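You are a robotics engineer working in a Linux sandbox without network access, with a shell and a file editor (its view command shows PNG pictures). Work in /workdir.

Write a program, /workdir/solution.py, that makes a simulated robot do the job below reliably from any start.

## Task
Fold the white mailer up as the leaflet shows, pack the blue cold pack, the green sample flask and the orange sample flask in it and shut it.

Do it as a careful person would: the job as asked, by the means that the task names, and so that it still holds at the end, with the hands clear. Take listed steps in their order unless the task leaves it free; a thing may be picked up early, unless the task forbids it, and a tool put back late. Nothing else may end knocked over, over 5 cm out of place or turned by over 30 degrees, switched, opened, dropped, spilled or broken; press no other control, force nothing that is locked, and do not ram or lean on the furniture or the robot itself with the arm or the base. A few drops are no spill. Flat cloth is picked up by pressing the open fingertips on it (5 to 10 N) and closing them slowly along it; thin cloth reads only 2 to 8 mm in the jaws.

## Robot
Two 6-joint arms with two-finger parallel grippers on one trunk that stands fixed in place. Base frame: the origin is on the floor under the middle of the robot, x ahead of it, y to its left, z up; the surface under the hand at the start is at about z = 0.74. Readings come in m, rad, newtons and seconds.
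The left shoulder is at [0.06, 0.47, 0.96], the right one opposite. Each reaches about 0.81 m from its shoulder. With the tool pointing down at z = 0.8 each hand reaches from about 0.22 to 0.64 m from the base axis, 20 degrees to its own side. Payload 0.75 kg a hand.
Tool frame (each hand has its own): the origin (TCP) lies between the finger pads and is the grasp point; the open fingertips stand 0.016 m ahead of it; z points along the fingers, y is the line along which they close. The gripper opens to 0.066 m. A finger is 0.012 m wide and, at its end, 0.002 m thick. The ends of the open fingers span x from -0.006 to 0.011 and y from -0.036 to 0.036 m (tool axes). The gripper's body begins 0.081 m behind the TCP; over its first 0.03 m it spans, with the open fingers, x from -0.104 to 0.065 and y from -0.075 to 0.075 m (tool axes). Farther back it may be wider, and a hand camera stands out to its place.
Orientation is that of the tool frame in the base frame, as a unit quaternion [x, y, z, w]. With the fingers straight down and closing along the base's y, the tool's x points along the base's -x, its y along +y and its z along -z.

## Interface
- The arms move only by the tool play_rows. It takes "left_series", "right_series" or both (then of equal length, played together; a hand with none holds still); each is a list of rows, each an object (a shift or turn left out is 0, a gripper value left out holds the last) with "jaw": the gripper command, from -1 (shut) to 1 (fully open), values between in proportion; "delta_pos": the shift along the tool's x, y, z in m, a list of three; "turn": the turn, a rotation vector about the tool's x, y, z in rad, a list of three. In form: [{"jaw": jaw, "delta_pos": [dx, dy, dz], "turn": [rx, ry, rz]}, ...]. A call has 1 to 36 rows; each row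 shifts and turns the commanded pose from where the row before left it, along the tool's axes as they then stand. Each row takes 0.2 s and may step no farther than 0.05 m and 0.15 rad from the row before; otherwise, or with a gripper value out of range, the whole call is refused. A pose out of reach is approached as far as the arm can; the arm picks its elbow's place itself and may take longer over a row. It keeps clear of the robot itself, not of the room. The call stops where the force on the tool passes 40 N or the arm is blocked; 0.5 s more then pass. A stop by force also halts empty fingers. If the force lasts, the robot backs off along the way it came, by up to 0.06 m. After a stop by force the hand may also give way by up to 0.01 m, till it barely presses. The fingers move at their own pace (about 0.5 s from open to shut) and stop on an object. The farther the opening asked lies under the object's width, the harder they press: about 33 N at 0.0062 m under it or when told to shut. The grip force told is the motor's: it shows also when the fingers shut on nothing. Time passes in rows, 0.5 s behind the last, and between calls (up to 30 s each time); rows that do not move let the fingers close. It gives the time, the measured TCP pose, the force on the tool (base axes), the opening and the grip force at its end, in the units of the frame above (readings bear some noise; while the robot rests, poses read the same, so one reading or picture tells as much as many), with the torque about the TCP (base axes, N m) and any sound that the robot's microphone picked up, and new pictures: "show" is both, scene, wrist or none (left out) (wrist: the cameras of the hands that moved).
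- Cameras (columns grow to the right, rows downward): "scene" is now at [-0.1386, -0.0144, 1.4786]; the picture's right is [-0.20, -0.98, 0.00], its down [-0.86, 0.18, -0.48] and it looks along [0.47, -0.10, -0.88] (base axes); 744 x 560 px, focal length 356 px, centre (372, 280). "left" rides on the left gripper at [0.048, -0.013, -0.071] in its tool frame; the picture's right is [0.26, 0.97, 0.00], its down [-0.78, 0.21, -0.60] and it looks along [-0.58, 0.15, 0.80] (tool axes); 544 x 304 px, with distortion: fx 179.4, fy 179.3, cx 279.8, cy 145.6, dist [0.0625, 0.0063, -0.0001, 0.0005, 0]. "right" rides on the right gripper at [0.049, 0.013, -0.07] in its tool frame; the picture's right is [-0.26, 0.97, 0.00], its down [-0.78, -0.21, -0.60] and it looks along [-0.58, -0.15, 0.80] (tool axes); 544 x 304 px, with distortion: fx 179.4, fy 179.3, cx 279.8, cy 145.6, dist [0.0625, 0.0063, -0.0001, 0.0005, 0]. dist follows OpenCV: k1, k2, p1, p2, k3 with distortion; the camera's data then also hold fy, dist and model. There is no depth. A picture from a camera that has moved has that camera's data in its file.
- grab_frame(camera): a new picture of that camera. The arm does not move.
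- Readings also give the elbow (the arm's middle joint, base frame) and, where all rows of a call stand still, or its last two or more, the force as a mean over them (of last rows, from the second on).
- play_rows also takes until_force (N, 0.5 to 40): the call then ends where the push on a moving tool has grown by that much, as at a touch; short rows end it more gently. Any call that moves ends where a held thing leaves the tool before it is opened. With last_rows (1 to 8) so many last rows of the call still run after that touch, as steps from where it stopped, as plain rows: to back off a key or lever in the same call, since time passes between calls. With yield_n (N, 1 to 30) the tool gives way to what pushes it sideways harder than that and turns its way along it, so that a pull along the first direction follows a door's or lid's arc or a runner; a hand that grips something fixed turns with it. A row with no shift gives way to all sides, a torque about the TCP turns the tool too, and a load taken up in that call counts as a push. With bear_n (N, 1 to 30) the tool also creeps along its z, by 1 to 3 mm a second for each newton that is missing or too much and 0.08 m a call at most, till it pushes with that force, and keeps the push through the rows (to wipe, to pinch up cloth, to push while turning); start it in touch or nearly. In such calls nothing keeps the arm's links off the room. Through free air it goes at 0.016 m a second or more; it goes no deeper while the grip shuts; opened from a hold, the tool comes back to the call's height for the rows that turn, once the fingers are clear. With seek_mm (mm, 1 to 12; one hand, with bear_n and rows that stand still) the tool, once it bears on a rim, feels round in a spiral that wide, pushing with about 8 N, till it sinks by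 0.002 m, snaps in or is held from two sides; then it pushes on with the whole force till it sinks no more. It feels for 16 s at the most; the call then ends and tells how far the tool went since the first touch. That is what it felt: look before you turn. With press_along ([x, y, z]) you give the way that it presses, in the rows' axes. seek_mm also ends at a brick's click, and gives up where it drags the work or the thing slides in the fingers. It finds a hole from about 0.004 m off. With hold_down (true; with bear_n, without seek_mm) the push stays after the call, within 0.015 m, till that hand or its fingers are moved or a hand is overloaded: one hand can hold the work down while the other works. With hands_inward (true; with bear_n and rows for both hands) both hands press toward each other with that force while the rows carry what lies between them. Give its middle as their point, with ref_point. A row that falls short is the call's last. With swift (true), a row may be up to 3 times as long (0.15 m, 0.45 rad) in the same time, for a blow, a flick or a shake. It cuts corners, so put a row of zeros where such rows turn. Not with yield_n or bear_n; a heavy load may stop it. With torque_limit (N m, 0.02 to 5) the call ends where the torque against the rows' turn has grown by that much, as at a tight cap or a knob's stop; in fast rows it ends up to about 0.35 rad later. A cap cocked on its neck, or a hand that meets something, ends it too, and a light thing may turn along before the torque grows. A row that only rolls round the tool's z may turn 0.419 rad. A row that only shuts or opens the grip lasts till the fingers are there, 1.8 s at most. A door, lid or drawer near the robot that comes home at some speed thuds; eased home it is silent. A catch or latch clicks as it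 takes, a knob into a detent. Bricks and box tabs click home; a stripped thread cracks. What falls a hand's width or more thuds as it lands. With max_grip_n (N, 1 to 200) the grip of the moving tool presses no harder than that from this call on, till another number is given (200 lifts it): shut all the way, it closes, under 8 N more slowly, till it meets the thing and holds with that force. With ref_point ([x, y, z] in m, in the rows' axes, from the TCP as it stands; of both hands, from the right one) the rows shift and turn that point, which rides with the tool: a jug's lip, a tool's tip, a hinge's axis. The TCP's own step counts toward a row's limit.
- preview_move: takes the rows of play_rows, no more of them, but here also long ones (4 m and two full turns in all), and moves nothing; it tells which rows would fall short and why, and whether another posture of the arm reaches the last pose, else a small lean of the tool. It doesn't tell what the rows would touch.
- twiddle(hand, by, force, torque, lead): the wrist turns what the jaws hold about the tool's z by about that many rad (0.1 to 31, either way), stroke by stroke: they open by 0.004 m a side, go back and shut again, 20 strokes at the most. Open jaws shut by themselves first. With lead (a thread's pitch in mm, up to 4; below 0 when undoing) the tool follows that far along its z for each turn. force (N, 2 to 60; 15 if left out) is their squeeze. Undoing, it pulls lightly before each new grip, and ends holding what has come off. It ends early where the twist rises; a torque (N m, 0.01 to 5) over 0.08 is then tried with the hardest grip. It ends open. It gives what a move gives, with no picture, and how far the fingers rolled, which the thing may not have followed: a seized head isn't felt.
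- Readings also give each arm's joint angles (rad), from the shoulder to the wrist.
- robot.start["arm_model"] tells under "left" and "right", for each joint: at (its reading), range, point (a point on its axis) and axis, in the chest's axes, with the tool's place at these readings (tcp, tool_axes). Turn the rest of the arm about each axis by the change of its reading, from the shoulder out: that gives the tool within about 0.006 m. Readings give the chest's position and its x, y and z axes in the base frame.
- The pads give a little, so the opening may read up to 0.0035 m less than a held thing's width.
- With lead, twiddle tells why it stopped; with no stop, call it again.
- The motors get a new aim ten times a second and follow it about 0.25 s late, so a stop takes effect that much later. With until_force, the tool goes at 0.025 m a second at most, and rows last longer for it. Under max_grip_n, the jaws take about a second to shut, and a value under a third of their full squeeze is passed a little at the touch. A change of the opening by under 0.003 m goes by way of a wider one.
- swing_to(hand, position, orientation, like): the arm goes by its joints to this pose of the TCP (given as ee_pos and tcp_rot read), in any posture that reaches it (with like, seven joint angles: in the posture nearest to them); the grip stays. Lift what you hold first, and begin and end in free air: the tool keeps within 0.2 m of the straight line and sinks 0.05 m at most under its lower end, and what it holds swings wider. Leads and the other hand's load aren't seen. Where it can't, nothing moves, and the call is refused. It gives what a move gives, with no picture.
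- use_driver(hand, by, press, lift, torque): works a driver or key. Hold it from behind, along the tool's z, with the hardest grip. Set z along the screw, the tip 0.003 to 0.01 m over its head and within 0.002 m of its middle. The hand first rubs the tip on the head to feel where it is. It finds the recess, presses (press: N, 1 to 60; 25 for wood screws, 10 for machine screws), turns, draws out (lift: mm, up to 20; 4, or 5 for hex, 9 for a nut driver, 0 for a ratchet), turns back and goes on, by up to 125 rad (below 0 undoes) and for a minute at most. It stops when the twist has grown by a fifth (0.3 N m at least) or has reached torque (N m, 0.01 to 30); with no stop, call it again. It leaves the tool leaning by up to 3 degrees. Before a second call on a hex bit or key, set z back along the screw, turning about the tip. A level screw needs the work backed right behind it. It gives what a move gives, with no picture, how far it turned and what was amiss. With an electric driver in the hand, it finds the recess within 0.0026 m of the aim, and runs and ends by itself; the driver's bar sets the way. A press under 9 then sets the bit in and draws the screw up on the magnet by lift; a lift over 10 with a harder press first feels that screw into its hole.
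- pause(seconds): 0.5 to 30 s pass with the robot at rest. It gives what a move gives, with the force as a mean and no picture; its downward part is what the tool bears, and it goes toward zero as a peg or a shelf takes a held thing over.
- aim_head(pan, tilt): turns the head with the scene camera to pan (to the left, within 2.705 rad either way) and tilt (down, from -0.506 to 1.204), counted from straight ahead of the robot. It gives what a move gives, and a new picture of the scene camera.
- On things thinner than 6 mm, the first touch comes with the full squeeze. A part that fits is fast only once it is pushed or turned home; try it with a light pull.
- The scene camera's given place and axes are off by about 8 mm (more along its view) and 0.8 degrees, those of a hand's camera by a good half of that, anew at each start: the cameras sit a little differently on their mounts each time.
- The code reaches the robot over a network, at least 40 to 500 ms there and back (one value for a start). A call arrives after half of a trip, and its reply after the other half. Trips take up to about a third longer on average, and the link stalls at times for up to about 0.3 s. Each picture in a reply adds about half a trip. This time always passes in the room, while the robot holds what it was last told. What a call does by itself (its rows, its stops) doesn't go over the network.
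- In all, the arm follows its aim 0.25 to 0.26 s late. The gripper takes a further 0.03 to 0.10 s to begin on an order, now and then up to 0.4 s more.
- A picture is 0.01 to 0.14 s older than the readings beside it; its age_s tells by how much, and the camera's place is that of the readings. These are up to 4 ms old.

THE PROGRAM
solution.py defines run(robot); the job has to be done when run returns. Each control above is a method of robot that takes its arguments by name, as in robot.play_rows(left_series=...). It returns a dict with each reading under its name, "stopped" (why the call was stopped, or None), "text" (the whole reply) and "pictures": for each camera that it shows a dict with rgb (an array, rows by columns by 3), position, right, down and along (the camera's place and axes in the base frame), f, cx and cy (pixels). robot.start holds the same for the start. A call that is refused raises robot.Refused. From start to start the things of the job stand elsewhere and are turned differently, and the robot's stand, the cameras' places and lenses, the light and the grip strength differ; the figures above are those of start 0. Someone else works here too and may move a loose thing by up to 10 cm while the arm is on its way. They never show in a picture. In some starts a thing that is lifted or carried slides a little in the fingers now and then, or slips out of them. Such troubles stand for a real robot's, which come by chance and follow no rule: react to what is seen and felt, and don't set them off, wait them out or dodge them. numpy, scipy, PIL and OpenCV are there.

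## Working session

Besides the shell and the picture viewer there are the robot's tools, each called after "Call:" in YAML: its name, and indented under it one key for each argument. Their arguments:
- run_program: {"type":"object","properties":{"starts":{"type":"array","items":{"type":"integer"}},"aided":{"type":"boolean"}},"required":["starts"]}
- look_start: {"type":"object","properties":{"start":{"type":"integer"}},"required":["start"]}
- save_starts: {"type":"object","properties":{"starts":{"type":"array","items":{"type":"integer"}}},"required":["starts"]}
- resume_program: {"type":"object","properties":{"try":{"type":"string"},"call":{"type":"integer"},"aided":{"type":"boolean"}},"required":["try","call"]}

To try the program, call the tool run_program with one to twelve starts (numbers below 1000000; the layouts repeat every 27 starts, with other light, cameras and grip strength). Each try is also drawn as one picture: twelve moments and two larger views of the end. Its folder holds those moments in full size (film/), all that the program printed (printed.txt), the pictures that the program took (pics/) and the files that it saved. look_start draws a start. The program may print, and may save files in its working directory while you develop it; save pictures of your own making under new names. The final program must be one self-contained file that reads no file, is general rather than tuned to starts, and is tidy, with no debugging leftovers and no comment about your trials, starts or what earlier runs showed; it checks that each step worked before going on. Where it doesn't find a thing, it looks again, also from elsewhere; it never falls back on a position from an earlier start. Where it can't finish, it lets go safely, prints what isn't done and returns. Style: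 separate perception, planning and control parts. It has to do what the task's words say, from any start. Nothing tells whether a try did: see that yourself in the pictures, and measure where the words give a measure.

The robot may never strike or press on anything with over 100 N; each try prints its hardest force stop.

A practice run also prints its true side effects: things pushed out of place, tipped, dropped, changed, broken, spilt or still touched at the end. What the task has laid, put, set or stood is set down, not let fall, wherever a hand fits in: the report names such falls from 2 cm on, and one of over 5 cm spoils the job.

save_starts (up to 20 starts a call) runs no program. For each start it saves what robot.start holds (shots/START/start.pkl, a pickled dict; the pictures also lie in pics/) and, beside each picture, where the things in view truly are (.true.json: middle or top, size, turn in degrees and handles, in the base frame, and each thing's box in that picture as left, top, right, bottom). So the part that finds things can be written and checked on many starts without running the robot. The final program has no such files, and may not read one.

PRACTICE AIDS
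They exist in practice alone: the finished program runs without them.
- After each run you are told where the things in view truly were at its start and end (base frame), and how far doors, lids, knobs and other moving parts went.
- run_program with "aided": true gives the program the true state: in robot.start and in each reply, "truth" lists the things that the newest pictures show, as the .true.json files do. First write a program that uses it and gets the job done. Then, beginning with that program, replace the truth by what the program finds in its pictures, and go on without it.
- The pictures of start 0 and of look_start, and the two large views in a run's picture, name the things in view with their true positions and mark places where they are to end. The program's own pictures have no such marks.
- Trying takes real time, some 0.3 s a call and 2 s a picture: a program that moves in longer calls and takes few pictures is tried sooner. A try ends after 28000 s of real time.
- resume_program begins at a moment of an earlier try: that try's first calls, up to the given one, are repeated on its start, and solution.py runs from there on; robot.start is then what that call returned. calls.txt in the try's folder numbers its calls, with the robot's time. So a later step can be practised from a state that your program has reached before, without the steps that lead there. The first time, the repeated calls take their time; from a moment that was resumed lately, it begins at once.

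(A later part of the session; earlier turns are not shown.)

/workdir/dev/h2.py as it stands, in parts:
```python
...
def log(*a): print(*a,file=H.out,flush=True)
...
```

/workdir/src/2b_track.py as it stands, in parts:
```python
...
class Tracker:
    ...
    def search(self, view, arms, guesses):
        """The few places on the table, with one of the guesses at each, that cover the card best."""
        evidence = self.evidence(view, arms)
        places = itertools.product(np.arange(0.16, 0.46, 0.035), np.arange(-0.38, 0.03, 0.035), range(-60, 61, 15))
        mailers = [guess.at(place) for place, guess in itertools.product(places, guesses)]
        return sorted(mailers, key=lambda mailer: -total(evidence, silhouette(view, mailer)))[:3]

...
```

```bash
cd /workdir; awk '/step 5/,/step 6/' runs/121_start2015/log.txt | cut -c1-200 | sed -n 18,75p; for r in 2013 2014; do awk '/step 2/,/step 3/' runs/121_start$r/log.txt | cut -c1-200 | head -24; done
```

```text
 #144 raise_left_wall>fold_ears L7 [18 83 88] e[3 3 -7] F[5 -12 -5] w0.0 
 #145 raise_left_wall>travel L12 [-10 273 132] e[0 -2 2] F[8 -7 -2] w0.0 
L #146 t217 fold_left_wall>raise_left_wall>check_ears (341 -189 -2.0) err (1 -1 -0.2) LFe=76/80 LBe=68/nan B=77/78 Li=6/20 mis 0.0 | RBe=-27
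 #147 fold_left_wall>raise_left_wall L8 [-12 272 17] e[-2 -3 2] F[-6 4 5] w0.0 R8 [-67 -60 39] e[-3 -6 -4] F[5 4 1] w2.1 
 #148 fold_left_wall>raise_left_wall L3 [1 239 13] e[11 11 -2] F[-6 17 8] w0.0 
 #149 fold_left_wall>raise_left_wall L2 [2 222 38] e[12 7 2] F[0 8 0] w0.0 
 #150 fold_left_wall>raise_left_wall L3 [-7 185 58] e[3 0 6] F[-5 9 2] w0.0 
 #151 fold_left_wall>raise_left_wall L2 [-7 163 51] e[3 3 -3] F[-6 10 3] w0.0 
 #152 fold_left_wall>raise_left_wall L2 [-3 147 57] e[7 6 2] F[-6 17 9] w0.0 
 #153 fold_left_wall>raise_left_wall L3 [-1 127 71] e[9 4 4] F[-6 11 7] w0.0 
 #154 fold_left_wall>raise_left_wall L4 [-9 131 88] e[1 4 -7] F[0 2 -6] w0.0 
 #155 fold_left_wall>raise_left_wall R3 [-59 -61 40] e[-3 -7 -3] F[-9 -8 17] w1.9 
L #156 t228 fold_left_wall>raise_left_wall (344 -190 -4.7) err (1 -1 -0.1) Lo=65/66 Lt=5/3 Li=22/23 mis 0.002 | LFe=89 LBe=83
 #157 raise_left_wall>slide_by_front L8 [-70 189 94] e[2 1 -1] F[6 -9 -2] w0.0 R8 [-92 -4 40] e[3 -7 -3] F[-3 -9 16] w1.9 
L #158 t231 fold_left_wall>raise_left_wall>slide_by_front (311 -126 0.1) err (0 -1 -0.0) mis 0.002 | LFe=88 LBe=83
 #159 fold_left_wall>raise_left_wall L12 [66 154 99] e[-1 2 -1] F[-7 6 3] w65.9 
 #160 fold_left_wall>raise_left_wall L3 [68 113 109] e[1 3 -3] F[-7 9 2] w65.9 
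 #161 fold_left_wall>raise_left_wall L3 [26 112 111] e[6 2 -1] F[10 -7 -4] w65.9 
 #162 fold_left_wall>raise_left_wall L1 [21 113 112] e[10 3 0] F[10 -7 -3] w65.9 
 #163 fold_left_wall>raise_left_wall L5 [32 155 97] e[-1 -1 -1] F[6 -6 -5] w65.9 
 #164 fold_left_wall>raise_left_wall L3 [1 156 91] e[1 0 -1] F[7 -6 -6] w0.0 
 #165 fold_left_wall>raise_left_wall L9 [-10 130 84] e[0 2 -2] F[-6 8 2] w0.0 
L #166 t243 fold_left_wall>raise_left_wall (307 -121 2.8) err (1 -1 -0.2) B=87/88 Lo=66/69 mis 0.003 | LFe=88 LBe=87
 #167 fold_left_wall R3 [-63 -61 40] e[0 -5 -3] F[6 3 5] w1.9 
 #168 fold_left_wall>roll_wall L3 [-10 109 86] e[3 1 1] F[-4 10 3] w30.0 
 #169 fold_left_wall>roll_wall L2 [-6 101 82] e[5 5 -1] F[-6 15 4] w33.4 
 #170 fold_left_wall>roll_wall L1 [-4 91 79] e[6 3 3] F[-6 13 4] w31.4 
 #171 fold_left_wall>roll_wall L1 [-4 86 73] e[6 -1 7] F[-3 10 6] w25.6 
 #172 fold_left_wall>roll_wall L2 [-5 84 60] e[5 -1 6] F[-3 11 4] w23.2 
 #173 fold_left_wall>roll_wall L2 [-10 80 39] e[0 -2 3] F[-6 14 4] w31.6 
 #174 fold_left_wall>roll_wall L2 [-9 77 20] e[1 -2 2] F[-5 9 3] w38.5 
L #175 t252 fold_left_wall>roll_wall (307 -123 1.0) err (0 -1 -0.1) B=86/87 mis 0.0 | F=86 Lt=98 Li=55
 #176 fold_left_wall>lock_wall L1 [-12 85 17] e[-2 -2 0] F[-8 14 2] w46.7 
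 #177 fold_left_wall>lock_wall L4 [-12 84 17] e[-2 -3 0] F[2 -8 3] w27.7 
 #178 fold_left_wall>lock_wall L7 [-12 90 28] e[-2 3 -11] F[2 -5 -8] w16.3 
 #179 fold_left_wall>lock_wall L9 [-9 87 21] e[1 0 4] F[-4 7 8] w16.3 
 #180 fold_left_wall>lock_wall L7 [-10 91 25] e[0 4 -14] F[3 -4 -10] w8.9 
 #181 fold_left_wall>lock_wall L9 [-8 89 20] e[2 2 3] F[-6 14 7] w9.4 
 #182 fold_left_wall>lock_wall L5 [-9 89 33] e[1 2 -6] F[0 -2 -4] w18.7 
 #183 fold_left_wall>lock_wall L12 [-6 88 36] e[4 1 19] F[-3 7 23] w9.1  !! heard: click, click
 #184 fold_left_wall>lock_wall L5 [-8 89 101] e[2 2 -6] F[1 0 -5] w45.1 
L #185 t272 fold_left_wall>lock_wall>check_wall (307 -126 -0.2) err (1 -0 -0.2) Lo=90/90 Lt=89/80 Li=90/99 mis 0.0 | F=86
 #186 fold_left_wall>lock_wall L3 [-3 89 84] e[2 0 -2] F[2 -5 2] w0.0 
 #187 fold_left_wall>lock_wall L1 [-5 90 82] e[0 1 -4] F[7 -18 -2] w0.0 
 #188 fold_left_wall>lock_wall L1 [-5 90 85] e[0 1 -1] F[0 1 -6] w0.0 
 #189 fold_left_wall>lock_wall L2 [-4 87 82] e[1 -2 5] F[1 -2 4] w0.0 
 #190 fold_left_wall>lock_wall L1 [-5 88 78] e[0 -1 1] F[-1 2 12] w0.0 
 #191 fold_left_wall>lock_wall L1 [-5 88 76] e[0 -1 -1] F[5 -10 22] w0.0 
 #192 fold_left_wall>lock_wall L6 [-5 85 94] e[0 -1 8] F[2 -2 4] w0.0 
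 #193 fold_left_wall>lock_wall L1 [-4 86 87] e[1 0 1] F[3 -2 5] w0.0 
 #194 fold_left_wall>lock_wall L2 [-6 87 76] e[-1 1 -1] F[-1 1 4] w0.0 
 #195 fold_left_wall>lock_wall L1 [-6 87 74] e[-1 1 -3] F[4 -6 16] w0.0 
 #196 fold_left_wall>lock_wall L1 [-6 87 74] e[-1 1 -3] F[4 -5 20] w0.0 
 #197 fold_left_wall>lock_wall L1 [-6 87 74] e[-1 1 -3] F[0 4 24] w0.0 
 #198 fold_left_wall>lock_wall L6 [-6 83 86] e[-1 -1 0] F[2 -2 2] w0.0 
 #199 fold_left_wall>lock_wall L2 [-4 83 77] e[1 -1 0] F[2 -3 3] w0.0 
 #200 fold_left_wall>lock_wall L1 [-6 85 69] e[-1 1 -8] F[3 -6 9] w0.0 
 #201 fold_left_wall>lock_wall L1 [-6 84 66] e[-1 0 -11] F[1 -2 18] w0.0 
S ck#46 t84 real 63 step 2: take hold of the blank
L #47 t84 take_handle>bring_blank>draw_along (251 -214 14.6) err (-0 0 -0.0) mis 0.0 |
 #48 draw_along>travel R14 [17 -24 59] e[2 -4 -1] F[2 1 3] w65.9 
 #49 draw_along>travel L8 [30 205 59] e[0 0 -1] F[-6 12 2] w0.1 
L #50 t90 take_handle>bring_blank>draw_along (251 -214 14.5) err (-0 -0 0.5) mis 0.0 |
 #51 draw_along>press_on R6 [16 -23 3] e[1 -3 0] F[-1 -2 14] w65.7 
 #52 draw_along>press_on R1 [16 -23 3] e[1 -3 0] F[3 2 14] w65.9 
 #53 draw_along>press_on R1 [16 -23 3] e[1 -3 0] F[0 -2 9] w65.9 
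 #54 draw_along>press_on L6 [33 205 4] e[3 0 1] F[-3 1 18] w0.1 
 #55 draw_along>press_on L1 [32 205 4] e[2 0 1] F[-3 5 8] w0.1 
 #56 bring_blank>draw_along L8 [153 170 2] e[3 1 -1] F[-3 4 2] w0.1 R8 [54 -36 3] e[-3 0 0] F[-8 -5 12] w66.0 
L #57 t100 take_handle>bring_blank>draw_along (293 -210 3.6) err (-0 0 0.3) mis 0.0 |
 #58 bring_blank>draw_along L8 [113 179 0] e[-2 2 -3] F[-11 12 5] w0.1 R8 [24 -30 3] e[-3 0 0] F[-6 -3 11] w66.0 
L #59 t102 take_handle>bring_blank>draw_along (300 -209 2.8) err (-1 0 0.4) mis 0.0 |
 #60 bring_blank>draw_along L8 [133 159 0] e[-2 1 -3] F[-7 10 5] w0.1 R8 [17 -35 3] e[-2 0 0] F[5 6 -2] w66.0 
L #61 t105 take_handle>bring_blank>draw_along (303 -210 2.6) err (-1 0 0.5) mis 0.0 |
 #62 bring_blank>draw_along L8 [141 143 2] e[-15 8 -1] F[2 -4 0] w0.1 R8 [15 -38 3] e[3 1 0] F[0 1 0] w66.0  !! stopped in row 8 (left hand): the force on the tool passed its limit at 40 N (the readin
T #62 TROUBLE take_handle>bring_blank>draw_along: a move was stopped in row 8 (left hand): the force on the tool passed its limit at 40 N (the readings are from after the stop); the commanded pose is 
 #63 stand_clear>let_go L4 [127 167 50] e[-1 4 -7] F[6 -9 -4] w24.8 
 #64 stand_clear>let_go R4 [14 -39 62] e[-1 -1 -1] F[0 1 -5] w66.0 
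 #65 rest>travel L9 [36 410 221] e[0 2 1] F[6 -8 -1] w66.0 
 #66 rest>travel R8 [44 -242 208] e[-2 1 -2] F[0 1 -6] w66.0 
L #67 t116  (303 -210 2.7) err (-0 0 0.1) Lo=-0/nan Lt=1/nan Li=-0/0 mis 0.0 |
L #68 t116 take_handle>bring_blank>draw_along (303 -210 2.7) err (-0 0 0.1) mis 0.0 |
S ck#39 t64 real 53 step 2: take hold of the blank
L #40 t64 take_handle>bring_blank>draw_along (284 -191 16.4) err (-0 -0 0.0) mis 0.0 |
 #41 draw_along>travel R14 [16 -23 58] e[1 -3 -2] F[2 0 2] w66.0 
 #42 draw_along>travel L8 [29 206 60] e[-1 1 0] F[-6 12 1] w0.2 
L #43 t70 take_handle>bring_blank>draw_along (284 -191 16.3) err (0 -0 -0.5) mis 0.001 |
 #44 draw_along>press_on R6 [16 -22 3] e[1 -2 0] F[0 1 14] w65.9 
 #45 draw_along>press_on R1 [15 -22 3] e[0 -2 0] F[-1 -1 12] w65.7 
 #46 draw_along>press_on L6 [33 206 4] e[3 1 1] F[0 -2 17] w0.2 
 #47 draw_along>press_on L1 [33 206 4] e[3 1 1] F[-3 7 7] w0.2 
 #48 draw_along>press_on L1 [33 206 4] e[3 1 1] F[1 -1 10] w0.2 
 #49 bring_blank>draw_along L8 [109 151 2] e[-8 -1 -1] F[-8 10 4] w0.2 R8 [19 -53 3] e[1 -2 0] F[5 7 -1] w66.0 
L #50 t78 take_handle>bring_blank>draw_along (301 -209 5.0) err (0 -0 -0.2) mis 0.0 |
 #51 bring_blank>draw_along L8 [93 168 0] e[-15 -3 -3] F[-14 15 12] w0.2 R8 [11 -36 3] e[1 -4 0] F[5 3 -2] w66.0 
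L #52 t81 take_handle>bring_blank>draw_along (301 -209 5.0) err (0 -0 -0.2) mis 0.0 |
 #53 bring_blank>draw_along L8 [126 140 1] e[-16 -4 -2] F[-12 12 8] w0.2 R8 [7 -40 3] e[0 -3 0] F[4 4 0] w66.0 
L #54 t84 take_handle>bring_blank>draw_along (301 -209 4.9) err (1 -0 -0.5) mis 0.0 |
 #55 bring_blank>draw_along L8 [133 130 2] e[-36 19 -1] F[-4 5 0] w0.2 R8 [6 -42 3] e[3 -1 0] F[-1 0 0] w66.0  !! stopped in row 5 (left hand): the force on the tool passed its limit at 40 N (the read
T #55 TROUBLE take_handle>bring_blank>draw_along: a move was stopped in row 5 (left hand): the force on the tool passed its limit at 40 N (the readings are from after the stop); the commanded pose is 
 #56 stand_clear>let_go L4 [121 151 53] e[-1 1 -5] F[9 -13 -4] w25.0 
 #57 stand_clear>let_go R5 [4 -42 60] e[-1 0 -3] F[-1 0 -5] w66.0 
 #58 rest>travel L9 [54 409 219] e[1 3 -1] F[7 -7 0] w66.0 
 #59 rest>travel R8 [35 -243 207] e[-3 2 -3] F[1 0 -7] w66.0 
L #60 t93  (299 -210 6.0) err (-0 -0 -0.3) Lo=1/nan Lt=-1/nan Li=1/0 mis 0.0 |
L #61 t93 take_handle>bring_blank>draw_along (299 -210 6.0) err (0 -0 -0.4) mis 0.0 |
```

```bash
cd /workdir; cat > dev/lw.py <<'EOF'
import sys,glob,re
for d in sorted(sum((glob.glob(f'/workdir/runs/{a}_*') for a in sys.argv[1:]),[])):
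    try: L=open(d+'/log.txt').read().split('\n')
    except FileNotFoundError: continue
    def first(k,j=0):
        r=[l for l in L if l.startswith('L ') and k in l]; return r[j] if len(r)>j else ''
    a=first('raise_left_wall>check_ears'); b=first('fold_left_wall>raise_left_wall (',1); c=first('fold_left_wall>roll_wall'); e=first('fold_right_wall>roll_wall')
    if not c: continue
    g=lambda p,l:(re.search(p,l) or [0,'-'])[1]
    def strokes(side):
        n=0
        for l in L:
            if f'fold_{side}_wall>lock_wall' in l and not l.startswith('L'):
                n+=1
                if 'click' in l: return (n-1)//2
        return None
    print(d[-14:],'B0',g(r' B=(\S+)',a),'B1',g(r' B=(\S+)',b),'err',g(r'err (\(.*?\))',b).ljust(13),'B2',g(r' B=(\S+)',c),'Lt',g(r'Lt=(\S+)',c),'Li',g(r'Li=(\S+)',c),'strokes',strokes('left'),'| right B',g(r' B=(\S+)',e),'Rt',g(r'Rt=(\S+)',e),'Ri',g(r'Ri=(\S+)',e),'strokes',strokes('right'))
EOF
python3 dev/lw.py 113 114 116 117 118 121
```

```text
ns/116_start62 B0 78/78 B1 85/85 err (2 0 -0.8)    B2 85/85 Lt 94 Li 62 strokes 3 | right B 85/85 Rt - Ri 63 strokes 3
ns/116_start64 B0 77/78 B1 86/86 err (2 0 -0.4)    B2 85/86 Lt 98 Li 55 strokes 3 | right B 85/86 Rt - Ri 61 strokes 3
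ns/116_start65 B0 77/77 B1 84/85 err (2 -0 -0.3)   B2 84/84 Lt 92 Li 63 strokes 1 | right B 84/85 Rt 93 Ri 66 strokes 3
ns/116_start67 B0 78/78 B1 86/86 err (1 -1 -0.3)   B2 86/86 Lt - Li 57 strokes 2 | right B 85/86 Rt - Ri 63 strokes 3
ns/116_start69 B0 78/79 B1 87/88 err (0 -1 0.3)    B2 86/88 Lt 96 Li 57 strokes 3 | right B 85/86 Rt 95 Ri 66 strokes 3
ns/116_start70 B0 78/78 B1 86/87 err (2 -0 -0.9)   B2 85/86 Lt 97 Li 58 strokes 2 | right B 84/86 Rt - Ri 62 strokes 3
ns/116_start72 B0 77/77 B1 86/86 err (2 1 -0.7)    B2 85/86 Lt 98 Li 60 strokes 3 | right B 86/86 Rt - Ri 65 strokes 3
ns/116_start73 B0 78/78 B1 86/87 err (3 -1 -0.7)   B2 86/87 Lt 95 Li 58 strokes 3 | right B 85/86 Rt - Ri 64 strokes 3
ns/116_start75 B0 75/77 B1 83/83 err (3 -0 -0.4)   B2 83/84 Lt 90 Li 66 strokes 2 | right B 84/84 Rt 92 Ri 67 strokes 1
ns/116_start76 B0 78/78 B1 86/86 err (2 -2 -0.5)   B2 85/86 Lt 98 Li 57 strokes 2 | right B 84/86 Rt - Ri 64 strokes 3
ns/116_start78 B0 79/79 B1 87/88 err (1 -1 -0.3)   B2 87/88 Lt 97 Li 55 strokes 2 | right B 86/87 Rt 96 Ri 62 strokes 3
ns/116_start80 B0 78/78 B1 87/87 err (2 -1 -0.3)   B2 86/86 Lt - Li 59 strokes 3 | right B 85/86 Rt - Ri 65 strokes 3
ns/117_start64 B0 77/77 B1 86/87 err (2 0 -0.7)    B2 86/87 Lt 98 Li 55 strokes 2 | right B 85/86 Rt - Ri 65 strokes 3
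ns/117_start72 B0 80/82 B1 92/92 err (2 1 -0.7)    B2 90/91 Lt 98 Li 59 strokes 3 | right B 89/90 Rt - Ri 60 strokes 3
/118_start2000 B0 77/78 B1 84/85 err (2 -1 -0.6)   B2 85/86 Lt 98 Li 56 strokes 3 | right B 85/86 Rt 95 Ri 63 strokes 3
/118_start2001 B0 77/77 B1 85/86 err (1 1 -0.3)    B2 85/86 Lt 97 Li 63 strokes 3 | right B 85/86 Rt - Ri 62 strokes 3
/118_start2002 B0 79/79 B1 87/88 err (3 0 -0.4)    B2 86/88 Lt 98 Li 56 strokes 2 | right B 85/86 Rt 96 Ri 63 strokes 3
/118_start2003 B0 77/78 B1 87/87 err (-1 0 0.2)    B2 86/87 Lt 94 Li 62 strokes 2 | right B 85/85 Rt 95 Ri 62 strokes 3
/118_start2004 B0 77/78 B1 89/89 err (1 -0 -0.2)   B2 88/89 Lt 91 Li 63 strokes 2 | right B 86/86 Rt - Ri 66 strokes 3
/118_start2005 B0 79/78 B1 90/89 err (1 -0 -0.4)   B2 89/89 Lt 98 Li 55 strokes 3 | right B 89/88 Rt - Ri 61 strokes 3
/118_start2006 B0 77/78 B1 86/87 err (3 -0 -0.8)   B2 85/86 Lt 98 Li 60 strokes 3 | right B 84/85 Rt - Ri 67 strokes 3
/118_start2007 B0 77/78 B1 87/87 err (1 -0 -0.1)   B2 86/87 Lt 98 Li 58 strokes 3 | right B 86/86 Rt 95 Ri 62 strokes 3
/118_start2008 B0 77/79 B1 87/88 err (2 0 -0.9)    B2 86/87 Lt 98 Li 57 strokes 2 | right B 85/86 Rt - Ri 62 strokes 3
/118_start2009 B0 77/78 B1 86/87 err (2 -0 -0.0)   B2 86/87 Lt 98 Li 56 strokes 3 | right B 84/86 Rt - Ri 64 strokes 3
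/118_start2010 B0 77/78 B1 89/90 err (3 -2 -0.7)   B2 88/89 Lt 98 Li 52 strokes 2 | right B 86/87 Rt - Ri 61 strokes 3
/118_start2011 B0 76/77 B1 84/84 err (1 -1 -0.3)   B2 83/84 Lt - Li 66 strokes 2 | right B 83/84 Rt - Ri 66 strokes 3
/121_start2000 B0 79/79 B1 91/91 err (2 0 -0.7)    B2 91/90 Lt 93 Li 58 strokes 3 | right B 88/89 Rt 96 Ri 62 strokes 2
/121_start2003 B0 78/78 B1 90/90 err (-0 1 0.3)    B2 89/90 Lt 96 Li 60 strokes 3 | right B 88/89 Rt 96 Ri 62 strokes 3
/121_start2012 B0 78/78 B1 87/88 err (1 -0 -0.6)   B2 87/88 Lt 98 Li 55 strokes 3 | right B 85/86 Rt 95 Ri 63 strokes 3
/121_start2013 B0 79/79 B1 88/89 err (1 2 -0.4)    B2 87/88 Lt - Li 56 strokes 3 | right B 88/88 Rt 96 Ri 62 strokes 3
/121_start2014 B0 76/77 B1 82/82 err (4 0 -0.9)    B2 81/82 Lt 68 Li - strokes None | right B - Rt - Ri - strokes None
/121_start2015 B0 77/78 B1 87/88 err (1 -1 -0.2)   B2 86/87 Lt 98 Li 55 strokes 3 | right B 84/nan Rt 96 Ri 61 strokes 3
/121_start2016 B0 78/79 B1 88/88 err (1 1 -0.4)    B2 87/88 Lt 98 Li 57 strokes 3 | right B 86/nan Rt 95 Ri 61 strokes 3
/121_start2017 B0 78/79 B1 85/86 err (3 -0 -0.6)   B2 84/86 Lt 98 Li 58 strokes 3 | right B 84/85 Rt 95 Ri 64 strokes 3
/121_start2018 B0 78/78 B1 85/86 err (1 0 -0.3)    B2 85/86 Lt 97 Li 55 strokes 2 | right B 85/86 Rt 95 Ri 64 strokes 3
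/121_start2019 B0 76/78 B1 86/86 err (2 -0 -0.6)   B2 85/86 Lt 98 Li 60 strokes 3 | right B 85/85 Rt - Ri 61 strokes 3
/121_start2020 B0 79/79 B1 91/91 err (1 -0 -0.2)   B2 90/90 Lt 98 Li 56 strokes 3 | right B 87/88 Rt - Ri 64 strokes 3
/121_start2021 B0 78/79 B1 89/89 err (2 -0 -0.3)   B2 87/88 Lt 98 Li 57 strokes 2 | right B 86/87 Rt - Ri 63 strokes 3
```

```bash
cd /workdir; cat src/1_model.py; cat src/4_ctrl.py
```

```text
# ----------------------------------------------------------------------------------------
# The mailer's model
# ----------------------------------------------------------------------------------------

CARD = 3 * MM

# The left half of the flat blank's outline as (u, v) in mm; None marks a slit between panels.
HALF_OUTLINE = [
    (316.5, 0), (316.5, 58), (314, 68), (308, 74), (299, 76.5), (249, 77.5), (249, 82), (241, 82),
    (220, 146.5), (185, 146.5), (172, 141), (160, 132), (150, 121), (143, 110), (138, 97), (136, 82), None,
    (131, 90), (131, 121), (117, 144.5), (66, 144.5), None,
    (60, 150), (60, 168), (56.5, 170), (56, 175), (53, 248.5),
    (-53, 248.5), (-56, 175), (-56.5, 170), (-60, 168), (-60, 150), None,
    (-66, 144.5), (-117, 144.5), (-131, 121), (-131, 90), (-134, 90), (-134, 15)]


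def flat_polygon():
    half = np.array([corner for corner in HALF_OUTLINE if corner]) * MM
    return np.vstack([half, half[::-1] * [1, -1]])


def flat_edges(spacing=4):
    """Points along the flat blank's upper rim, with the rim's outward normals."""
    points, normals = [], []
    for start, end in zip(HALF_OUTLINE, HALF_OUTLINE[1:]):
        if start is None or end is None or np.hypot(*np.subtract(end, start)) < 6:
            continue
        along = np.subtract(end, start)
        count = int(max(1, np.hypot(*along) // spacing))
        for share in (np.arange(count) + 0.5) / count:
            u, v = start + share * along
            for side in (1, -1):
                points.append([u * MM, side * v * MM, CARD - 0.2 * MM])
                normals.append(unit([along[1], -side * along[0], 0]))
    return np.array(points), np.array(normals)


def mirrored(corners):
    return corners + [(u, -v) for u, v in corners[::-1]]


def lay_out_panels():
    """Each panel's parent, its outline in the flat blank, and the way it extends from its crease.

    An outline begins and ends on the panel's crease. Parents come before their children.
    """
    panels = {"floor": (None, mirrored([(-59, 93), (59, 93)]), None),
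              "front": ("floor", mirrored([(-59, 90), (-134, 90)]), -X),
              "back": ("floor", mirrored([(59, 90), (134, 90)]), X),
              "lid": ("back", mirrored([(134, 82), (249, 82)]), X),
              "flap": ("lid", mirrored([(249, 77.5), (299, 76.5), (308, 74), (314, 68), (316.5, 58)]), X)}
    ear = [(62, 90), (62, 141), (66, 144.5), (117, 144.5), (131, 121), (131, 90)]
    wing = [(136, 82), (138, 97), (143, 110), (150, 121), (160, 132), (172, 141), (185, 146.5), (220, 146.5), (241, 82)]
    for side, sign in SIDES.items():
        for name, parent, outline in (
                ("front ear", "front", [(-u, v) for u, v in ear]), ("back ear", "back", ear), ("wing", "lid", wing),
                ("outer", "floor", [(-60, 93), (-60, 168), (60, 168), (60, 93)]),
                ("top", side + " outer", [(-56.5, 168), (-56, 175), (56, 175), (56.5, 168)]),
                ("inner", side + " top", [(-56, 175), (-53, 248.5), (53, 248.5), (56, 175)])):
            panels[f"{side} {name}"] = (parent, [(u, sign * v) for u, v in outline], sign * Y)
    return {name: (parent, np.array(outline) * MM, way) for name, (parent, outline, way) in panels.items()}


SIDES = {"left": 1, "right": -1}
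PANELS = lay_out_panels()


def outward_normals(outline):
    normals = unit(np.roll(outline, -1, 0) - outline)[:, ::-1] * [1, -1]
    return normals * np.sign(((outline - outline.mean(0)) * normals).sum(1))[:, None]


NORMALS = {panel: outward_normals(outline) for panel, (_, outline, _) in PANELS.items()}


def beyond_outline(panel, points):
    """How far points of the flat blank lie outside a panel's outline."""
    return (points[:, :2] @ NORMALS[panel].T - (PANELS[panel][1] * NORMALS[panel]).sum(1)).max(1)


def rim_points(panel, spacing=6 * MM):
    """Points along a panel's outline in the flat blank, with the outline's outward normals."""
    outline, points, normals = PANELS[panel][1], [], []
    for start, end, normal in zip(outline, np.roll(outline, -1, 0), NORMALS[panel]):
        count = int(np.linalg.norm(end - start) // spacing)
        points += [[*(start + (i + 0.5) / count * (end - start)), CARD / 2] for i in range(count)]
        normals += [[*normal, 0]] * count
    return np.array(points), np.array(normals)


RIMS = {panel: rim_points(panel) for panel in PANELS}


class Mailer:
    """The mailer's state: its place (x, y, yaw) on the table and how far each panel is folded up.

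    The floor's own fold tells how far the blank has tipped backward about its back crease.
    """

    def __init__(self, place, folds=()):
        self.place = np.array(place, float)
        self.folds = {**dict.fromkeys(PANELS, 0.0), **dict(folds)}
        self._poses = {"floor": on_table(self.place) @ about(59 * MM * X, Y, self.folds["floor"])}

    def with_folds(self, folds):
        return Mailer(self.place, {**self.folds, **folds})

    def at(self, place):
        return Mailer(place, self.folds)

    def pose(self, panel="floor"):
        """The pose that carries a panel's points from the flat blank to where they are."""
        if panel not in self._poses:
            parent, outline, way = PANELS[panel]
            crease = about(np.r_[outline[0], CARD / 2], np.array([way[1], -way[0], 0]), self.folds[panel])
            self._poses[panel] = self.pose(parent) @ crease
        return self._poses[panel]

    def corners(self, panel):
        outline = PANELS[panel][1]
        return carry(self.pose(panel), np.c_[outline, np.full(len(outline), CARD / 2)])

    def point(self, u, v, w=0, panel="floor"):
        """Where a point of a panel is, given in mm in the flat blank."""
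        return carry(self.pose(panel), np.array([u, v, w]) * MM)

    def distance(self, panel, points):
        """About how far points are from a panel; negative inside it."""
        local = carry(inverse(self.pose(panel)), points)
        beside, above = beyond_outline(panel, local), abs(local[:, 2] - CARD / 2) - CARD / 2
        return np.hypot(np.maximum(beside, 0), np.maximum(above, 0)) + np.minimum(np.maximum(beside, above), 0)

    def first_hits(self, eye, points):
        """Per point, how far along the ray from the eye to it a panel is first met: 1 is at the point."""
        nearest = np.full(len(points), np.inf)
        for panel in PANELS:
            to_panel = inverse(self.pose(panel))
            start = carry(to_panel, eye)
            rays = carry(to_panel, points) - start
            share = (CARD / 2 - start[2]) / (rays[:, 2] + 1e-12)
            hit = (share > 0) & (beyond_outline(panel, start + share[:, None] * rays) < 0)
            nearest = np.where(hit, np.minimum(nearest, share), nearest)
        return nearest


class Item:
    """A flat thing to pack: its sizes in mm, its hue and the least share of it that shows that hue.

    A place (x, y, yaw) of it gives its middle and the way of its length, toward the cap.
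    """

    def __init__(self, name, length, width, height, cap, hue, least_colour):
        self.name, self.hue, self.least_colour = name, hue, least_colour
        self.length, self.width, self.height, self.cap = length * MM, width * MM, height * MM, cap * MM

    def __str__(self):
        return self.name

    def bodies(self, place, base=0.0):
        end = self.length / 2
        blocks = [(-end, end - self.cap, self.width / 2), (end - self.cap, end, self.cap / 2)]
        return [carry(on_table(place), [[x, y, base + z] for x in (start, stop) for y in (-side, side)
                                        for z in (2 * MM, self.height - MM)]) for start, stop, side in blocks if side]


COLD_PACK = Item("the blue cold pack", 90, 55, 17, 0, (-0.86, 0.50), 0.6)
GREEN_FLASK = Item("the green sample flask", 82, 45, 18, 16, (-0.74, -0.67), 0.1)
ORANGE_FLASK = Item("the orange sample flask", 82, 45, 18, 16, (0.68, -0.73), 0.1)
ITEMS = (COLD_PACK, GREEN_FLASK, ORANGE_FLASK)


# ----------------------------------------------------------------------------------------
# Control
# ----------------------------------------------------------------------------------------

ROW_TIME = 0.2
SHUT, OPEN, FULL_GRIP = 0, 66, 200
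ROW_SHIFT, ROW_TURN, ROWS_PER_CALL = 0.042, 0.135, 36
DOWN = np.diag([-1.0, 1.0, -1.0])
TIP = np.array([0.004, 0, 0.017])


def hand_pose(position, heading=0, lean=0, toward=0, point=TIP):
    """The tool's pose with its point at a position.

    The hand's camera looks along the bearing heading and the jaws close across it; the
    fingers lean from straight down toward the bearing toward.
    """
    rotation = turn(turn(Z, toward) @ -Y, lean) @ turn(Z, heading) @ DOWN
    return frame(position - rotation @ point, rotation)


def fingertip(side, width=OPEN):
    """One fingertip in the tool's frame, with the jaws so many mm apart."""
    return TIP + side * width * MM / 2 * Y


def jaw_command(width):
    return float(np.clip(2 * width * MM / OPENING - 1, -1, 1))


class Arm:
    """One arm: where it is, where it is meant to go, and the rows queued for it.

    The joints are soft and have friction. So the motors are aimed ahead of the goal: by the
    friction's dead band in the direction of travel, and by the give that yields a wanted push.
    Openings of the jaws are given in mm.
    """

    STIFFNESS = np.array([43, 265, 227, 10.4, 37, 10.4])
    DEAD_BAND = np.array([5, 10, 6, 2, 2, 4]) * 1e-3

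    def __init__(self, hand, start):
        self.hand, self.chain = hand, Chain(start, hand)
        self.pushing_point, self.holds = TIP, None
        self.take(start)
        self.resync()

    def take(self, reply):
        rotation = Rotation.from_quat(reply[self.hand + "_tcp_rot"]).as_matrix()
        self.read = frame(reply[self.hand + "_ee_pos"], rotation)
        self.q = self.chain.read_joints(self.read, np.array(reply[self.hand + "_joint angles"])[Chain.JOINTS])
        self.force = np.array(reply[self.hand + "_ft_force"])
        self.width = reply[self.hand + "_grip_width"] / MM

    def resync(self):
        """Take the place where the arm has got to as its goal and as the motors' aim."""
        self.sent_q = self.aim_q = self.goal_q = self.q
        self.lead, self.push, self.rows = np.zeros(6), np.zeros(3), []

    def drop_rows(self):
        """Forget the queued rows, and take the place where the arm has got to as its goal."""
        self.rows, self.goal_q, self.aim_q = [], self.q, self.sent_q
        self.lead, self.push = np.zeros(6), np.zeros(3)

    @property
    def pose(self):
        return self.chain.true_pose(self.q)

    @property
    def tip(self):
        return carry(self.pose, TIP)

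    @property
    def goal(self):
        return self.chain.true_pose(self.goal_q)

    def _step(self, q, jaw=None):
        """Queue one step of the goal; it takes more than one row only where one is too short."""
        self.lead = np.clip(self.lead + 3 * (q - self.goal_q), -self.DEAD_BAND, self.DEAD_BAND)
        self.goal_q = q
        pose, jacobian, _ = self.chain.links(q)
        wrench = np.r_[self.push, np.cross(pose[:3, :3] @ self.pushing_point, self.push)]
        start, end = self.aim_q, q + self.lead + jacobian.T @ wrench / self.STIFFNESS
        step = gap(self.chain.read_pose(start), self.chain.read_pose(end))
        count = int(max(np.linalg.norm(step[:3]) / 0.048, np.linalg.norm(step[3:]) / 0.146)) + 1
        self.rows += [(start + share * (end - start), jaw) for share in np.arange(1, count + 1) / count]
        self.aim_q = end

    def send(self, count):
        """The first queued rows in the robot's form, as steps from the motors' last aim."""
        series = []
        for aim_q, jaw in self.rows[:count]:
            while True:
                step = inverse(self.chain.read_pose(self.sent_q)) @ self.chain.read_pose(aim_q)
                shift, rotation = step[:3, 3], to_rotvec(step[:3, :3])
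                if np.linalg.norm(shift) < 0.0495 and np.linalg.norm(rotation) < 0.149:
                    break
                aim_q = 0.9 * aim_q + 0.1 * self.sent_q
            self.sent_q = aim_q
            series.append({"delta_pos": shift.tolist(), "turn": rotation.tolist(),
                           **({} if jaw is None else {"jaw": jaw_command(jaw)})})
        return series

    def line(self, pose, speed=0.15, jaw=None, push=None, rows=1):
        """Queue a straight move of the tool, along which its push changes to the given force."""
        start, first_push = self.goal, self.push
        step = gap(start, pose)
        length, angle = np.linalg.norm(step.reshape(2, 3), axis=1)
        count = int(np.ceil(max(length / (speed * ROW_TIME), angle / ROW_TURN, rows)))
        for share in np.arange(1, count + 1) / count:
            q, miss = self.chain.joints(nudged(start, share * step), self.goal_q)
            require(miss < 3 * MM, f"the {self.hand} hand cannot reach {pose[:3, 3].round(3)}")
            if push is not None:
                self.push = first_push + share * (push - first_push)
            self._step(q, jaw)
        return self

    def shift(self, by, **how):
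        return self.line(shifted(self.goal, by), **how)

    def withdraw(self, back):
        """Queue a move back along the fingers, or upward where that is out of reach."""
        for way in (-self.goal[:3, 2], Z):
            if self.chain.joints(shifted(self.goal, back * way), self.goal_q)[1] < MM:
                return self.shift(back * way)
        return self

    def bear(self, push, rows=1):
        return self.line(self.goal, push=push, rows=rows)

    def swing(self, end, jaw=None):
        """Queue a move by the joints, through free air, to the joint angles end; at half the pace with a load."""
        path = np.linspace(self.goal_q, end, 25)
        poses = [self.chain.read_pose(q) for q in path]
        steps = np.array([gap(a, b) for a, b in zip(poses, poses[1:])])
        rows = (np.linalg.norm(steps.reshape(-1, 2, 3), axis=2) / [ROW_SHIFT, ROW_TURN]).max(1)
        rows = np.r_[0, np.cumsum(rows + 1e-6)] * (2 if self.holds else 1)
        for at in np.linspace(0, rows[-1], int(rows[-1]) + 2)[1:]:
            self._step(np.array([np.interp(at, rows, joint) for joint in path.T]), jaw)
        return self

    def wait(self, rows=1, jaw=None):
        self.rows += [(self.aim_q, jaw)] * rows
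        return self

    def learn(self, share):
        """Put a share of what the last free move fell short by down to the motors' aim."""
        self.sent_q = self.aim_q = self.aim_q - share * (self.goal_q - self.q)
        self.lead = np.clip(self.lead + 3 * (self.goal_q - self.q), -self.DEAD_BAND, self.DEAD_BAND)

    def miss(self):
        return np.linalg.norm(self.tip - carry(self.goal, TIP))

    def parts(self):
        return self.chain.parts(self.q, self.width)


def keep_in_step(*arms):
    count = max(len(arm.rows) for arm in arms)
    for arm in arms:
        arm.wait(count - len(arm.rows))


class Rig:
    """Both arms and the cameras."""

    def __init__(self, robot):
        self.robot, self.clicks = robot, 0
        self.arms = {hand: Arm(hand, robot.start) for hand in HANDS}
        pictures = robot.start["pictures"]
        self.mounts = {hand: find_mount(pictures[hand], inverse(arm.read) @ told_pose(pictures[hand]))
                       for hand, arm in self.arms.items()}
        self.scene_pose = told_pose(pictures["scene"])

    def _send(self, arms, options):
        aims = [arm.sent_q for arm in arms]
        series = {arm.hand + "_series": arm.send(ROWS_PER_CALL) for arm in arms}
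        try:
            reply = self.robot.play_rows(**series, **options)
        except self.robot.Refused as refusal:
            for arm, aim in zip(arms, aims):
                arm.sent_q = aim
            raise Trouble(f"a move was refused ({refusal})") from refusal
        self.clicks += reply["text"].count("click")
        for arm in self.arms.values():
            arm.take(reply)
        return reply

    def play(self, **options):
        """Play the queued rows of both arms. Returns why they were stopped, or None."""
        moving = [arm for arm in self.arms.values() if arm.rows]
        keep_in_step(*moving)
        for _ in range(len(moving[0].rows) + 8):
            reply = self._send(moving, options)
            stopped, done = reply["stopped"], ROWS_PER_CALL
            short = re.search(r"(left|right) hand out of reach\D*(\d+)", reply["text"])
            if stopped and ("left the tool" not in stopped or any(arm.holds in ITEMS for arm in moving)):
                break
            if stopped:
                # Card that springs off the fingers ends a call too, and slackens both arms: go on from there.
                done = int(re.search(r"row (\d+)", stopped)[1]) - 1
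                for arm in self.arms.values():
                    arm.sent_q = arm.q
                    arm.wait()
                    if arm not in moving:
                        self._send([arm.wait()], {})
                        arm.rows = []
            elif short:
                done = int(short[2])
                for arm in moving:
                    arm.sent_q = arm.q if arm.hand == short[1] else arm.rows[done - 1][0]
            for arm in moving:
                arm.rows = arm.rows[done:]
            if not moving[0].rows:
                return None
        for arm in self.arms.values():
            arm.resync()
        return stopped

    def act(self, **options):
        """Play rows that nothing should stop."""
        stopped = self.play(**options)
        require(not stopped, f"a move was {stopped}")

    def move(self, within=None):
        """Play rows that lead through free air; within is how many mm the fingertips may miss by."""
        moving = [arm for arm in self.arms.values() if arm.rows]
        for _ in range(4):
            self.act()
            off = [arm for arm in moving if within and arm.miss() > within * MM]
            for arm in moving:
                arm.learn(0.9 if arm in off else 0.3)
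            if not off:
                return
            moving = [arm.shift(NONE) for arm in off]
        self.act()

    def press(self, arm, force, within=3):
        """Play the queued rows, then have an arm bear down with a force."""
        for _ in range(4):
            if not arm.rows:
                if abs(force - arm.force[2]) < within:
                    return
                arm.bear(arm.push - np.clip(0.85 * (force - arm.force[2]), -12, 12) * Z)
            self.act()

    def follow(self, arm, strokes, speed=0.08, rows=1):
        """Lead a hand along strokes, with a halt after each. A stroke is a list of poses with openings."""
        for stroke in strokes:
            for pose, jaw in stroke:
                arm.line(pose, speed, jaw, rows=rows)
            self.act()

    def lower(self, arm, pose):
        """Lower a hand to a pose, or only till it touches down. A true touch is felt twice at one height."""
        for _ in range(4):
            height = arm.tip[2]
            arm.line(pose, 0.025)
            if not self.play(until_force=10) or height - arm.tip[2] < 3 * MM:
                return

    def view(self, camera):
        pose = self.scene_pose if camera == "scene" else self.arms[camera].pose @ self.mounts[camera]
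        reply = self.robot.grab_frame(camera=camera)
        self.clicks += reply["text"].count("click")
        return View(reply["pictures"][camera], pose)
```

```bash
cd /workdir; for r in 2013 2014; do awk '/step 2/,/step 3/' runs/121_start$r/log.txt | cut -c1-170 | sed -n 25,42p; done; for d in runs/121_* runs/118_* runs/116_*; do echo -n "$d: "; grep -E "^L.*bring_blank" $d/log.txt | sed -E 's/.*draw_along |.*bring_blank //; s/ err.*//' | tr '\n' ' '; echo; done
```

```text
 #69 draw_along>travel R13 [16 -22 59] e[1 -2 -1] F[1 2 4] w66.0 
 #70 draw_along>travel L8 [31 206 59] e[1 1 -1] F[-6 13 0] w0.0 
L #71 t123 take_handle>bring_blank>draw_along (303 -210 2.7) err (-1 1 0.6) mis 0.0 |
 #72 draw_along>press_on R6 [15 -22 3] e[0 -2 0] F[0 -2 15] w65.7 
 #73 draw_along>press_on R1 [15 -22 3] e[0 -2 0] F[1 -2 12] w65.8 
 #74 draw_along>press_on L6 [30 207 2] e[0 2 -1] F[0 3 11] w0.0 
 #75 bring_blank>draw_along L8 [51 195 2] e[-9 0 -1] F[-8 8 13] w0.0 R8 [13 -27 3] e[1 -1 0] F[3 4 -2] w66.0 
L #76 t131 take_handle>bring_blank>draw_along (306 -215 -1.5) err (-1 1 0.7) mis 0.0 |
 #77 bring_blank>draw_along L8 [44 200 2] e[-11 -2 -1] F[-9 8 13] w0.0 R8 [6 -19 3] e[0 -1 0] F[5 3 0] w66.0 
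L #78 t134 take_handle>bring_blank>draw_along (306 -217 -4.1) err (-0 1 0.4) mis 0.0 |
 #79 bring_blank>press_on R7 [14 -22 3] e[-1 -2 0] F[-6 -5 16] w66.0 
 #80 take_handle>bring_blank L3 [47 211 38] e[1 5 -5] F[0 -1 -4] w0.0 
L #81 t138 take_handle>bring_blank (307 -217 -4.2) err (-1 1 0.4) mis 0.0 |
 #82 bend_left_end>travel L3 [0 225 42] e[0 2 -4] F[7 -11 -4] w65.6 
 #83 bend_left_end>feel_table L2 [1 224 14] e[1 1 2] F[0 -1 3] w65.6 
 #84 bend_left_end>feel_table L2 [0 224 5] e[0 1 -1] F[1 -2 8] w65.7 
 #85 take_handle>bend_left_end L3 [-2 216 5] e[-2 0 0] F[-5 23 11] w65.8 R3 [14 -19 3] e[-1 1 0] F[-2 -10 16] w65.9 
 #86 take_handle>bend_left_end L3 [-3 215 12] e[-3 0 -9] F[10 2 -7] w65.9 
 #62 draw_along>travel R14 [14 -21 58] e[-1 -1 -2] F[1 0 3] w66.0 
 #63 draw_along>travel L8 [31 206 58] e[1 1 -2] F[-6 12 2] w0.0 
L #64 t100 take_handle>bring_blank>draw_along (299 -210 6.0) err (0 -0 -0.4) mis 0.0 |
 #65 draw_along>press_on R6 [18 -22 3] e[3 -2 0] F[-1 -1 11] w65.6 
 #66 draw_along>press_on L6 [32 206 2] e[2 1 -1] F[-4 8 12] w0.0 
 #67 bring_blank>draw_along L8 [63 189 2] e[-12 -2 -1] F[-12 11 13] w0.0 R8 [17 -29 3] e[3 -3 0] F[5 2 3] w65.8 
L #68 t106 take_handle>bring_blank>draw_along (304 -216 0.1) err (-0 -0 -0.4) mis 0.0 |
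 #69 bring_blank>draw_along L8 [58 194 3] e[-13 -6 0] F[-12 12 14] w0.0 R8 [12 -21 3] e[3 -4 0] F[4 -1 2] w65.8 
L #70 t108 take_handle>bring_blank>draw_along (305 -217 -4.7) err (1 -1 -0.3) mis 0.0 |
 #71 bring_blank>press_on R7 [16 -23 3] e[1 -3 0] F[-1 -1 13] w66.2 
 #72 bring_blank>press_on R1 [16 -23 2] e[1 -3 -1] F[-3 -3 17] w66.1 
 #73 take_handle>bring_blank L3 [55 210 37] e[2 4 -6] F[3 -5 -4] w0.0 
L #74 t112 take_handle>bring_blank (305 -217 -4.9) err (0 -1 -0.5) mis 0.0 |
 #75 bend_left_end>travel L3 [1 225 41] e[1 2 -5] F[8 -12 -5] w66.2 
 #76 bend_left_end>feel_table L2 [2 223 14] e[2 0 2] F[1 0 3] w66.2 
 #77 bend_left_end>feel_table L1 [0 223 12] e[0 0 0] F[0 0 2] w66.2 
 #78 bend_left_end>feel_table L2 [-1 224 6] e[-1 1 0] F[-4 8 9] w66.2 
 #79 take_handle>bend_left_end L3 [-1 218 6] e[-1 2 0] F[-6 28 13] w66.3 R3 [16 -20 3] e[1 0 0] F[-2 -12 20] w66.2 
runs/121_start2000: (282 -216 3.0) (282 -216 3.0) (297 -216 -2.9) (297 -216 -3.0) 
runs/121_start2003: (249 -188 12.1) (249 -188 12.1) (298 -210 -0.8) (305 -213 -3.9) (306 -213 -4.1) 
runs/121_start2012: (295 -209 -0.1) (295 -209 -0.1) (300 -213 -3.1) (301 -214 -3.3) 
runs/121_start2013: (251 -214 14.6) (251 -214 14.5) (293 -210 3.6) (300 -209 2.8) (303 -210 2.6) (303 -210 2.7) (303 -210 2.7) (306 -215 -1.5) (306 -217 -4.1) (307 -217 -4.2) 
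runs/121_start2014: (284 -191 16.4) (284 -191 16.3) (301 -209 5.0) (301 -209 5.0) (301 -209 4.9) (299 -210 6.0) (299 -210 6.0) (304 -216 0.1) (305 -217 -4.7) (305 -217 -4.9) 
runs/121_start2015: (276 -235 7.5) (276 -235 7.5) (299 -221 -0.5) (304 -217 -3.8) (304 -217 -4.0) 
runs/121_start2016: (295 -201 10.0) (295 -201 10.0) (302 -214 0.5) (305 -216 -4.8) (305 -216 -5.0) 
runs/121_start2017: (252 -173 11.3) (252 -173 11.3) (296 -204 -1.4) (306 -213 -5.5) (307 -214 -5.5) 
runs/121_start2018: (270 -198 -20.4) (270 -198 -20.4) (287 -204 -13.3) (297 -210 -8.4) (297 -210 -8.2) 
runs/121_start2019: (272 -227 -3.3) (273 -227 -3.2) (295 -220 -3.8) (296 -220 -3.9) 
runs/121_start2020: (258 -200 -10.8) (258 -200 -10.7) (291 -213 -7.0) (292 -213 -6.7) 
runs/121_start2021: (295 -215 -10.7) (295 -216 -10.7) (300 -213 -8.5) (300 -212 -8.3) 
runs/118_start2000: (282 -216 3.0) (282 -216 3.0) (298 -216 -3.5) (298 -216 -3.6) 
runs/118_start2001: (246 -165 -14.2) (246 -165 -14.2) (286 -200 -11.0) (302 -213 -7.4) (303 -213 -7.2) 
runs/118_start2002: (281 -229 14.2) (282 -229 14.1) (299 -218 2.8) (303 -212 -0.9) (303 -209 -1.2) (303 -208 -1.4) (303 -208 -1.4) 
runs/118_start2003: (250 -188 12.1) (250 -188 12.1) (298 -210 -0.6) (306 -213 -4.3) (307 -214 -4.5) 
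runs/118_start2004: (261 -205 -1.1) (262 -205 -1.1) (295 -213 -5.6) (296 -213 -5.6) 
runs/118_start2005: (264 -207 -17.9) (264 -208 -17.8) (288 -209 -10.8) (300 -212 -7.2) (301 -212 -6.8) 
runs/118_start2006: (315 -193 0.8) (315 -193 0.8) (307 -209 -4.4) (307 -209 -4.4) 
runs/118_start2007: (303 -214 8.3) (304 -214 8.3) (304 -217 1.4) (308 -218 -4.2) (309 -218 -4.7) 
runs/118_start2008: (264 -203 -21.3) (264 -203 -21.2) (289 -207 -12.1) (299 -210 -8.4) (299 -210 -8.2) 
runs/118_start2009: (279 -201 9.8) (279 -201 9.9) (289 -203 5.9) (302 -209 2.4) (306 -212 1.9) (307 -212 1.9) (306 -212 2.0) 
runs/118_start2010: (277 -230 -11.3) (277 -230 -11.3) (295 -218 -7.0) (296 -218 -6.8) 
runs/118_start2011: (301 -242 -1.7) (301 -242 -1.7) (302 -222 -4.2) (302 -222 -4.3) 
runs/116_start62: (315 -194 0.7) (315 -193 0.7) (307 -209 -4.3) (307 -209 -4.4) 
runs/116_start64: (267 -203 -21.0) (267 -203 -21.0) (287 -206 -13.2) (296 -211 -9.5) (300 -213 -8.2) (300 -213 -8.1) (299 -216 -7.3) (299 -216 -7.2) (299 -216 -7.2) 
runs/116_start65: (279 -201 9.8) (279 -202 9.9) (298 -211 -0.7) (305 -214 -4.5) (306 -215 -4.8) 
runs/116_start67: (298 -242 -1.9) (298 -242 -1.9) (303 -224 -3.0) (304 -223 -3.1) 
runs/116_start69: (251 -211 14.5) (251 -211 14.5) (295 -214 -0.5) (303 -213 -4.6) (304 -213 -4.7) 
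runs/116_start70: (286 -191 16.4) (286 -191 16.3) (302 -210 2.8) (306 -214 -4.2) (307 -214 -4.4) 
runs/116_start72: (297 -201 10.1) (297 -201 10.0) (302 -213 1.0) (305 -216 -5.2) (305 -216 -5.4) (307 -219 -5.0) (307 -219 -5.0) (307 -219 -5.0) 
runs/116_start73: (251 -171 11.0) (251 -171 11.0) (298 -204 -0.9) (306 -213 -5.0) (306 -213 -5.1) 
runs/116_start75: (270 -228 -3.6) (270 -228 -3.5) (290 -222 -5.1) (301 -216 -5.8) (301 -216 -5.9) 
runs/116_start76: (258 -200 -10.6) (258 -200 -10.6) (292 -212 -6.6) (294 -213 -6.4) 
runs/116_start78: (260 -212 4.9) (260 -212 5.0) (295 -215 -3.1) (295 -216 -3.2) 
runs/116_start80: (321 -254 1.9) (321 -254 1.9) (310 -225 -2.5) (306 -214 -4.5) (304 -213 -5.0) 
```

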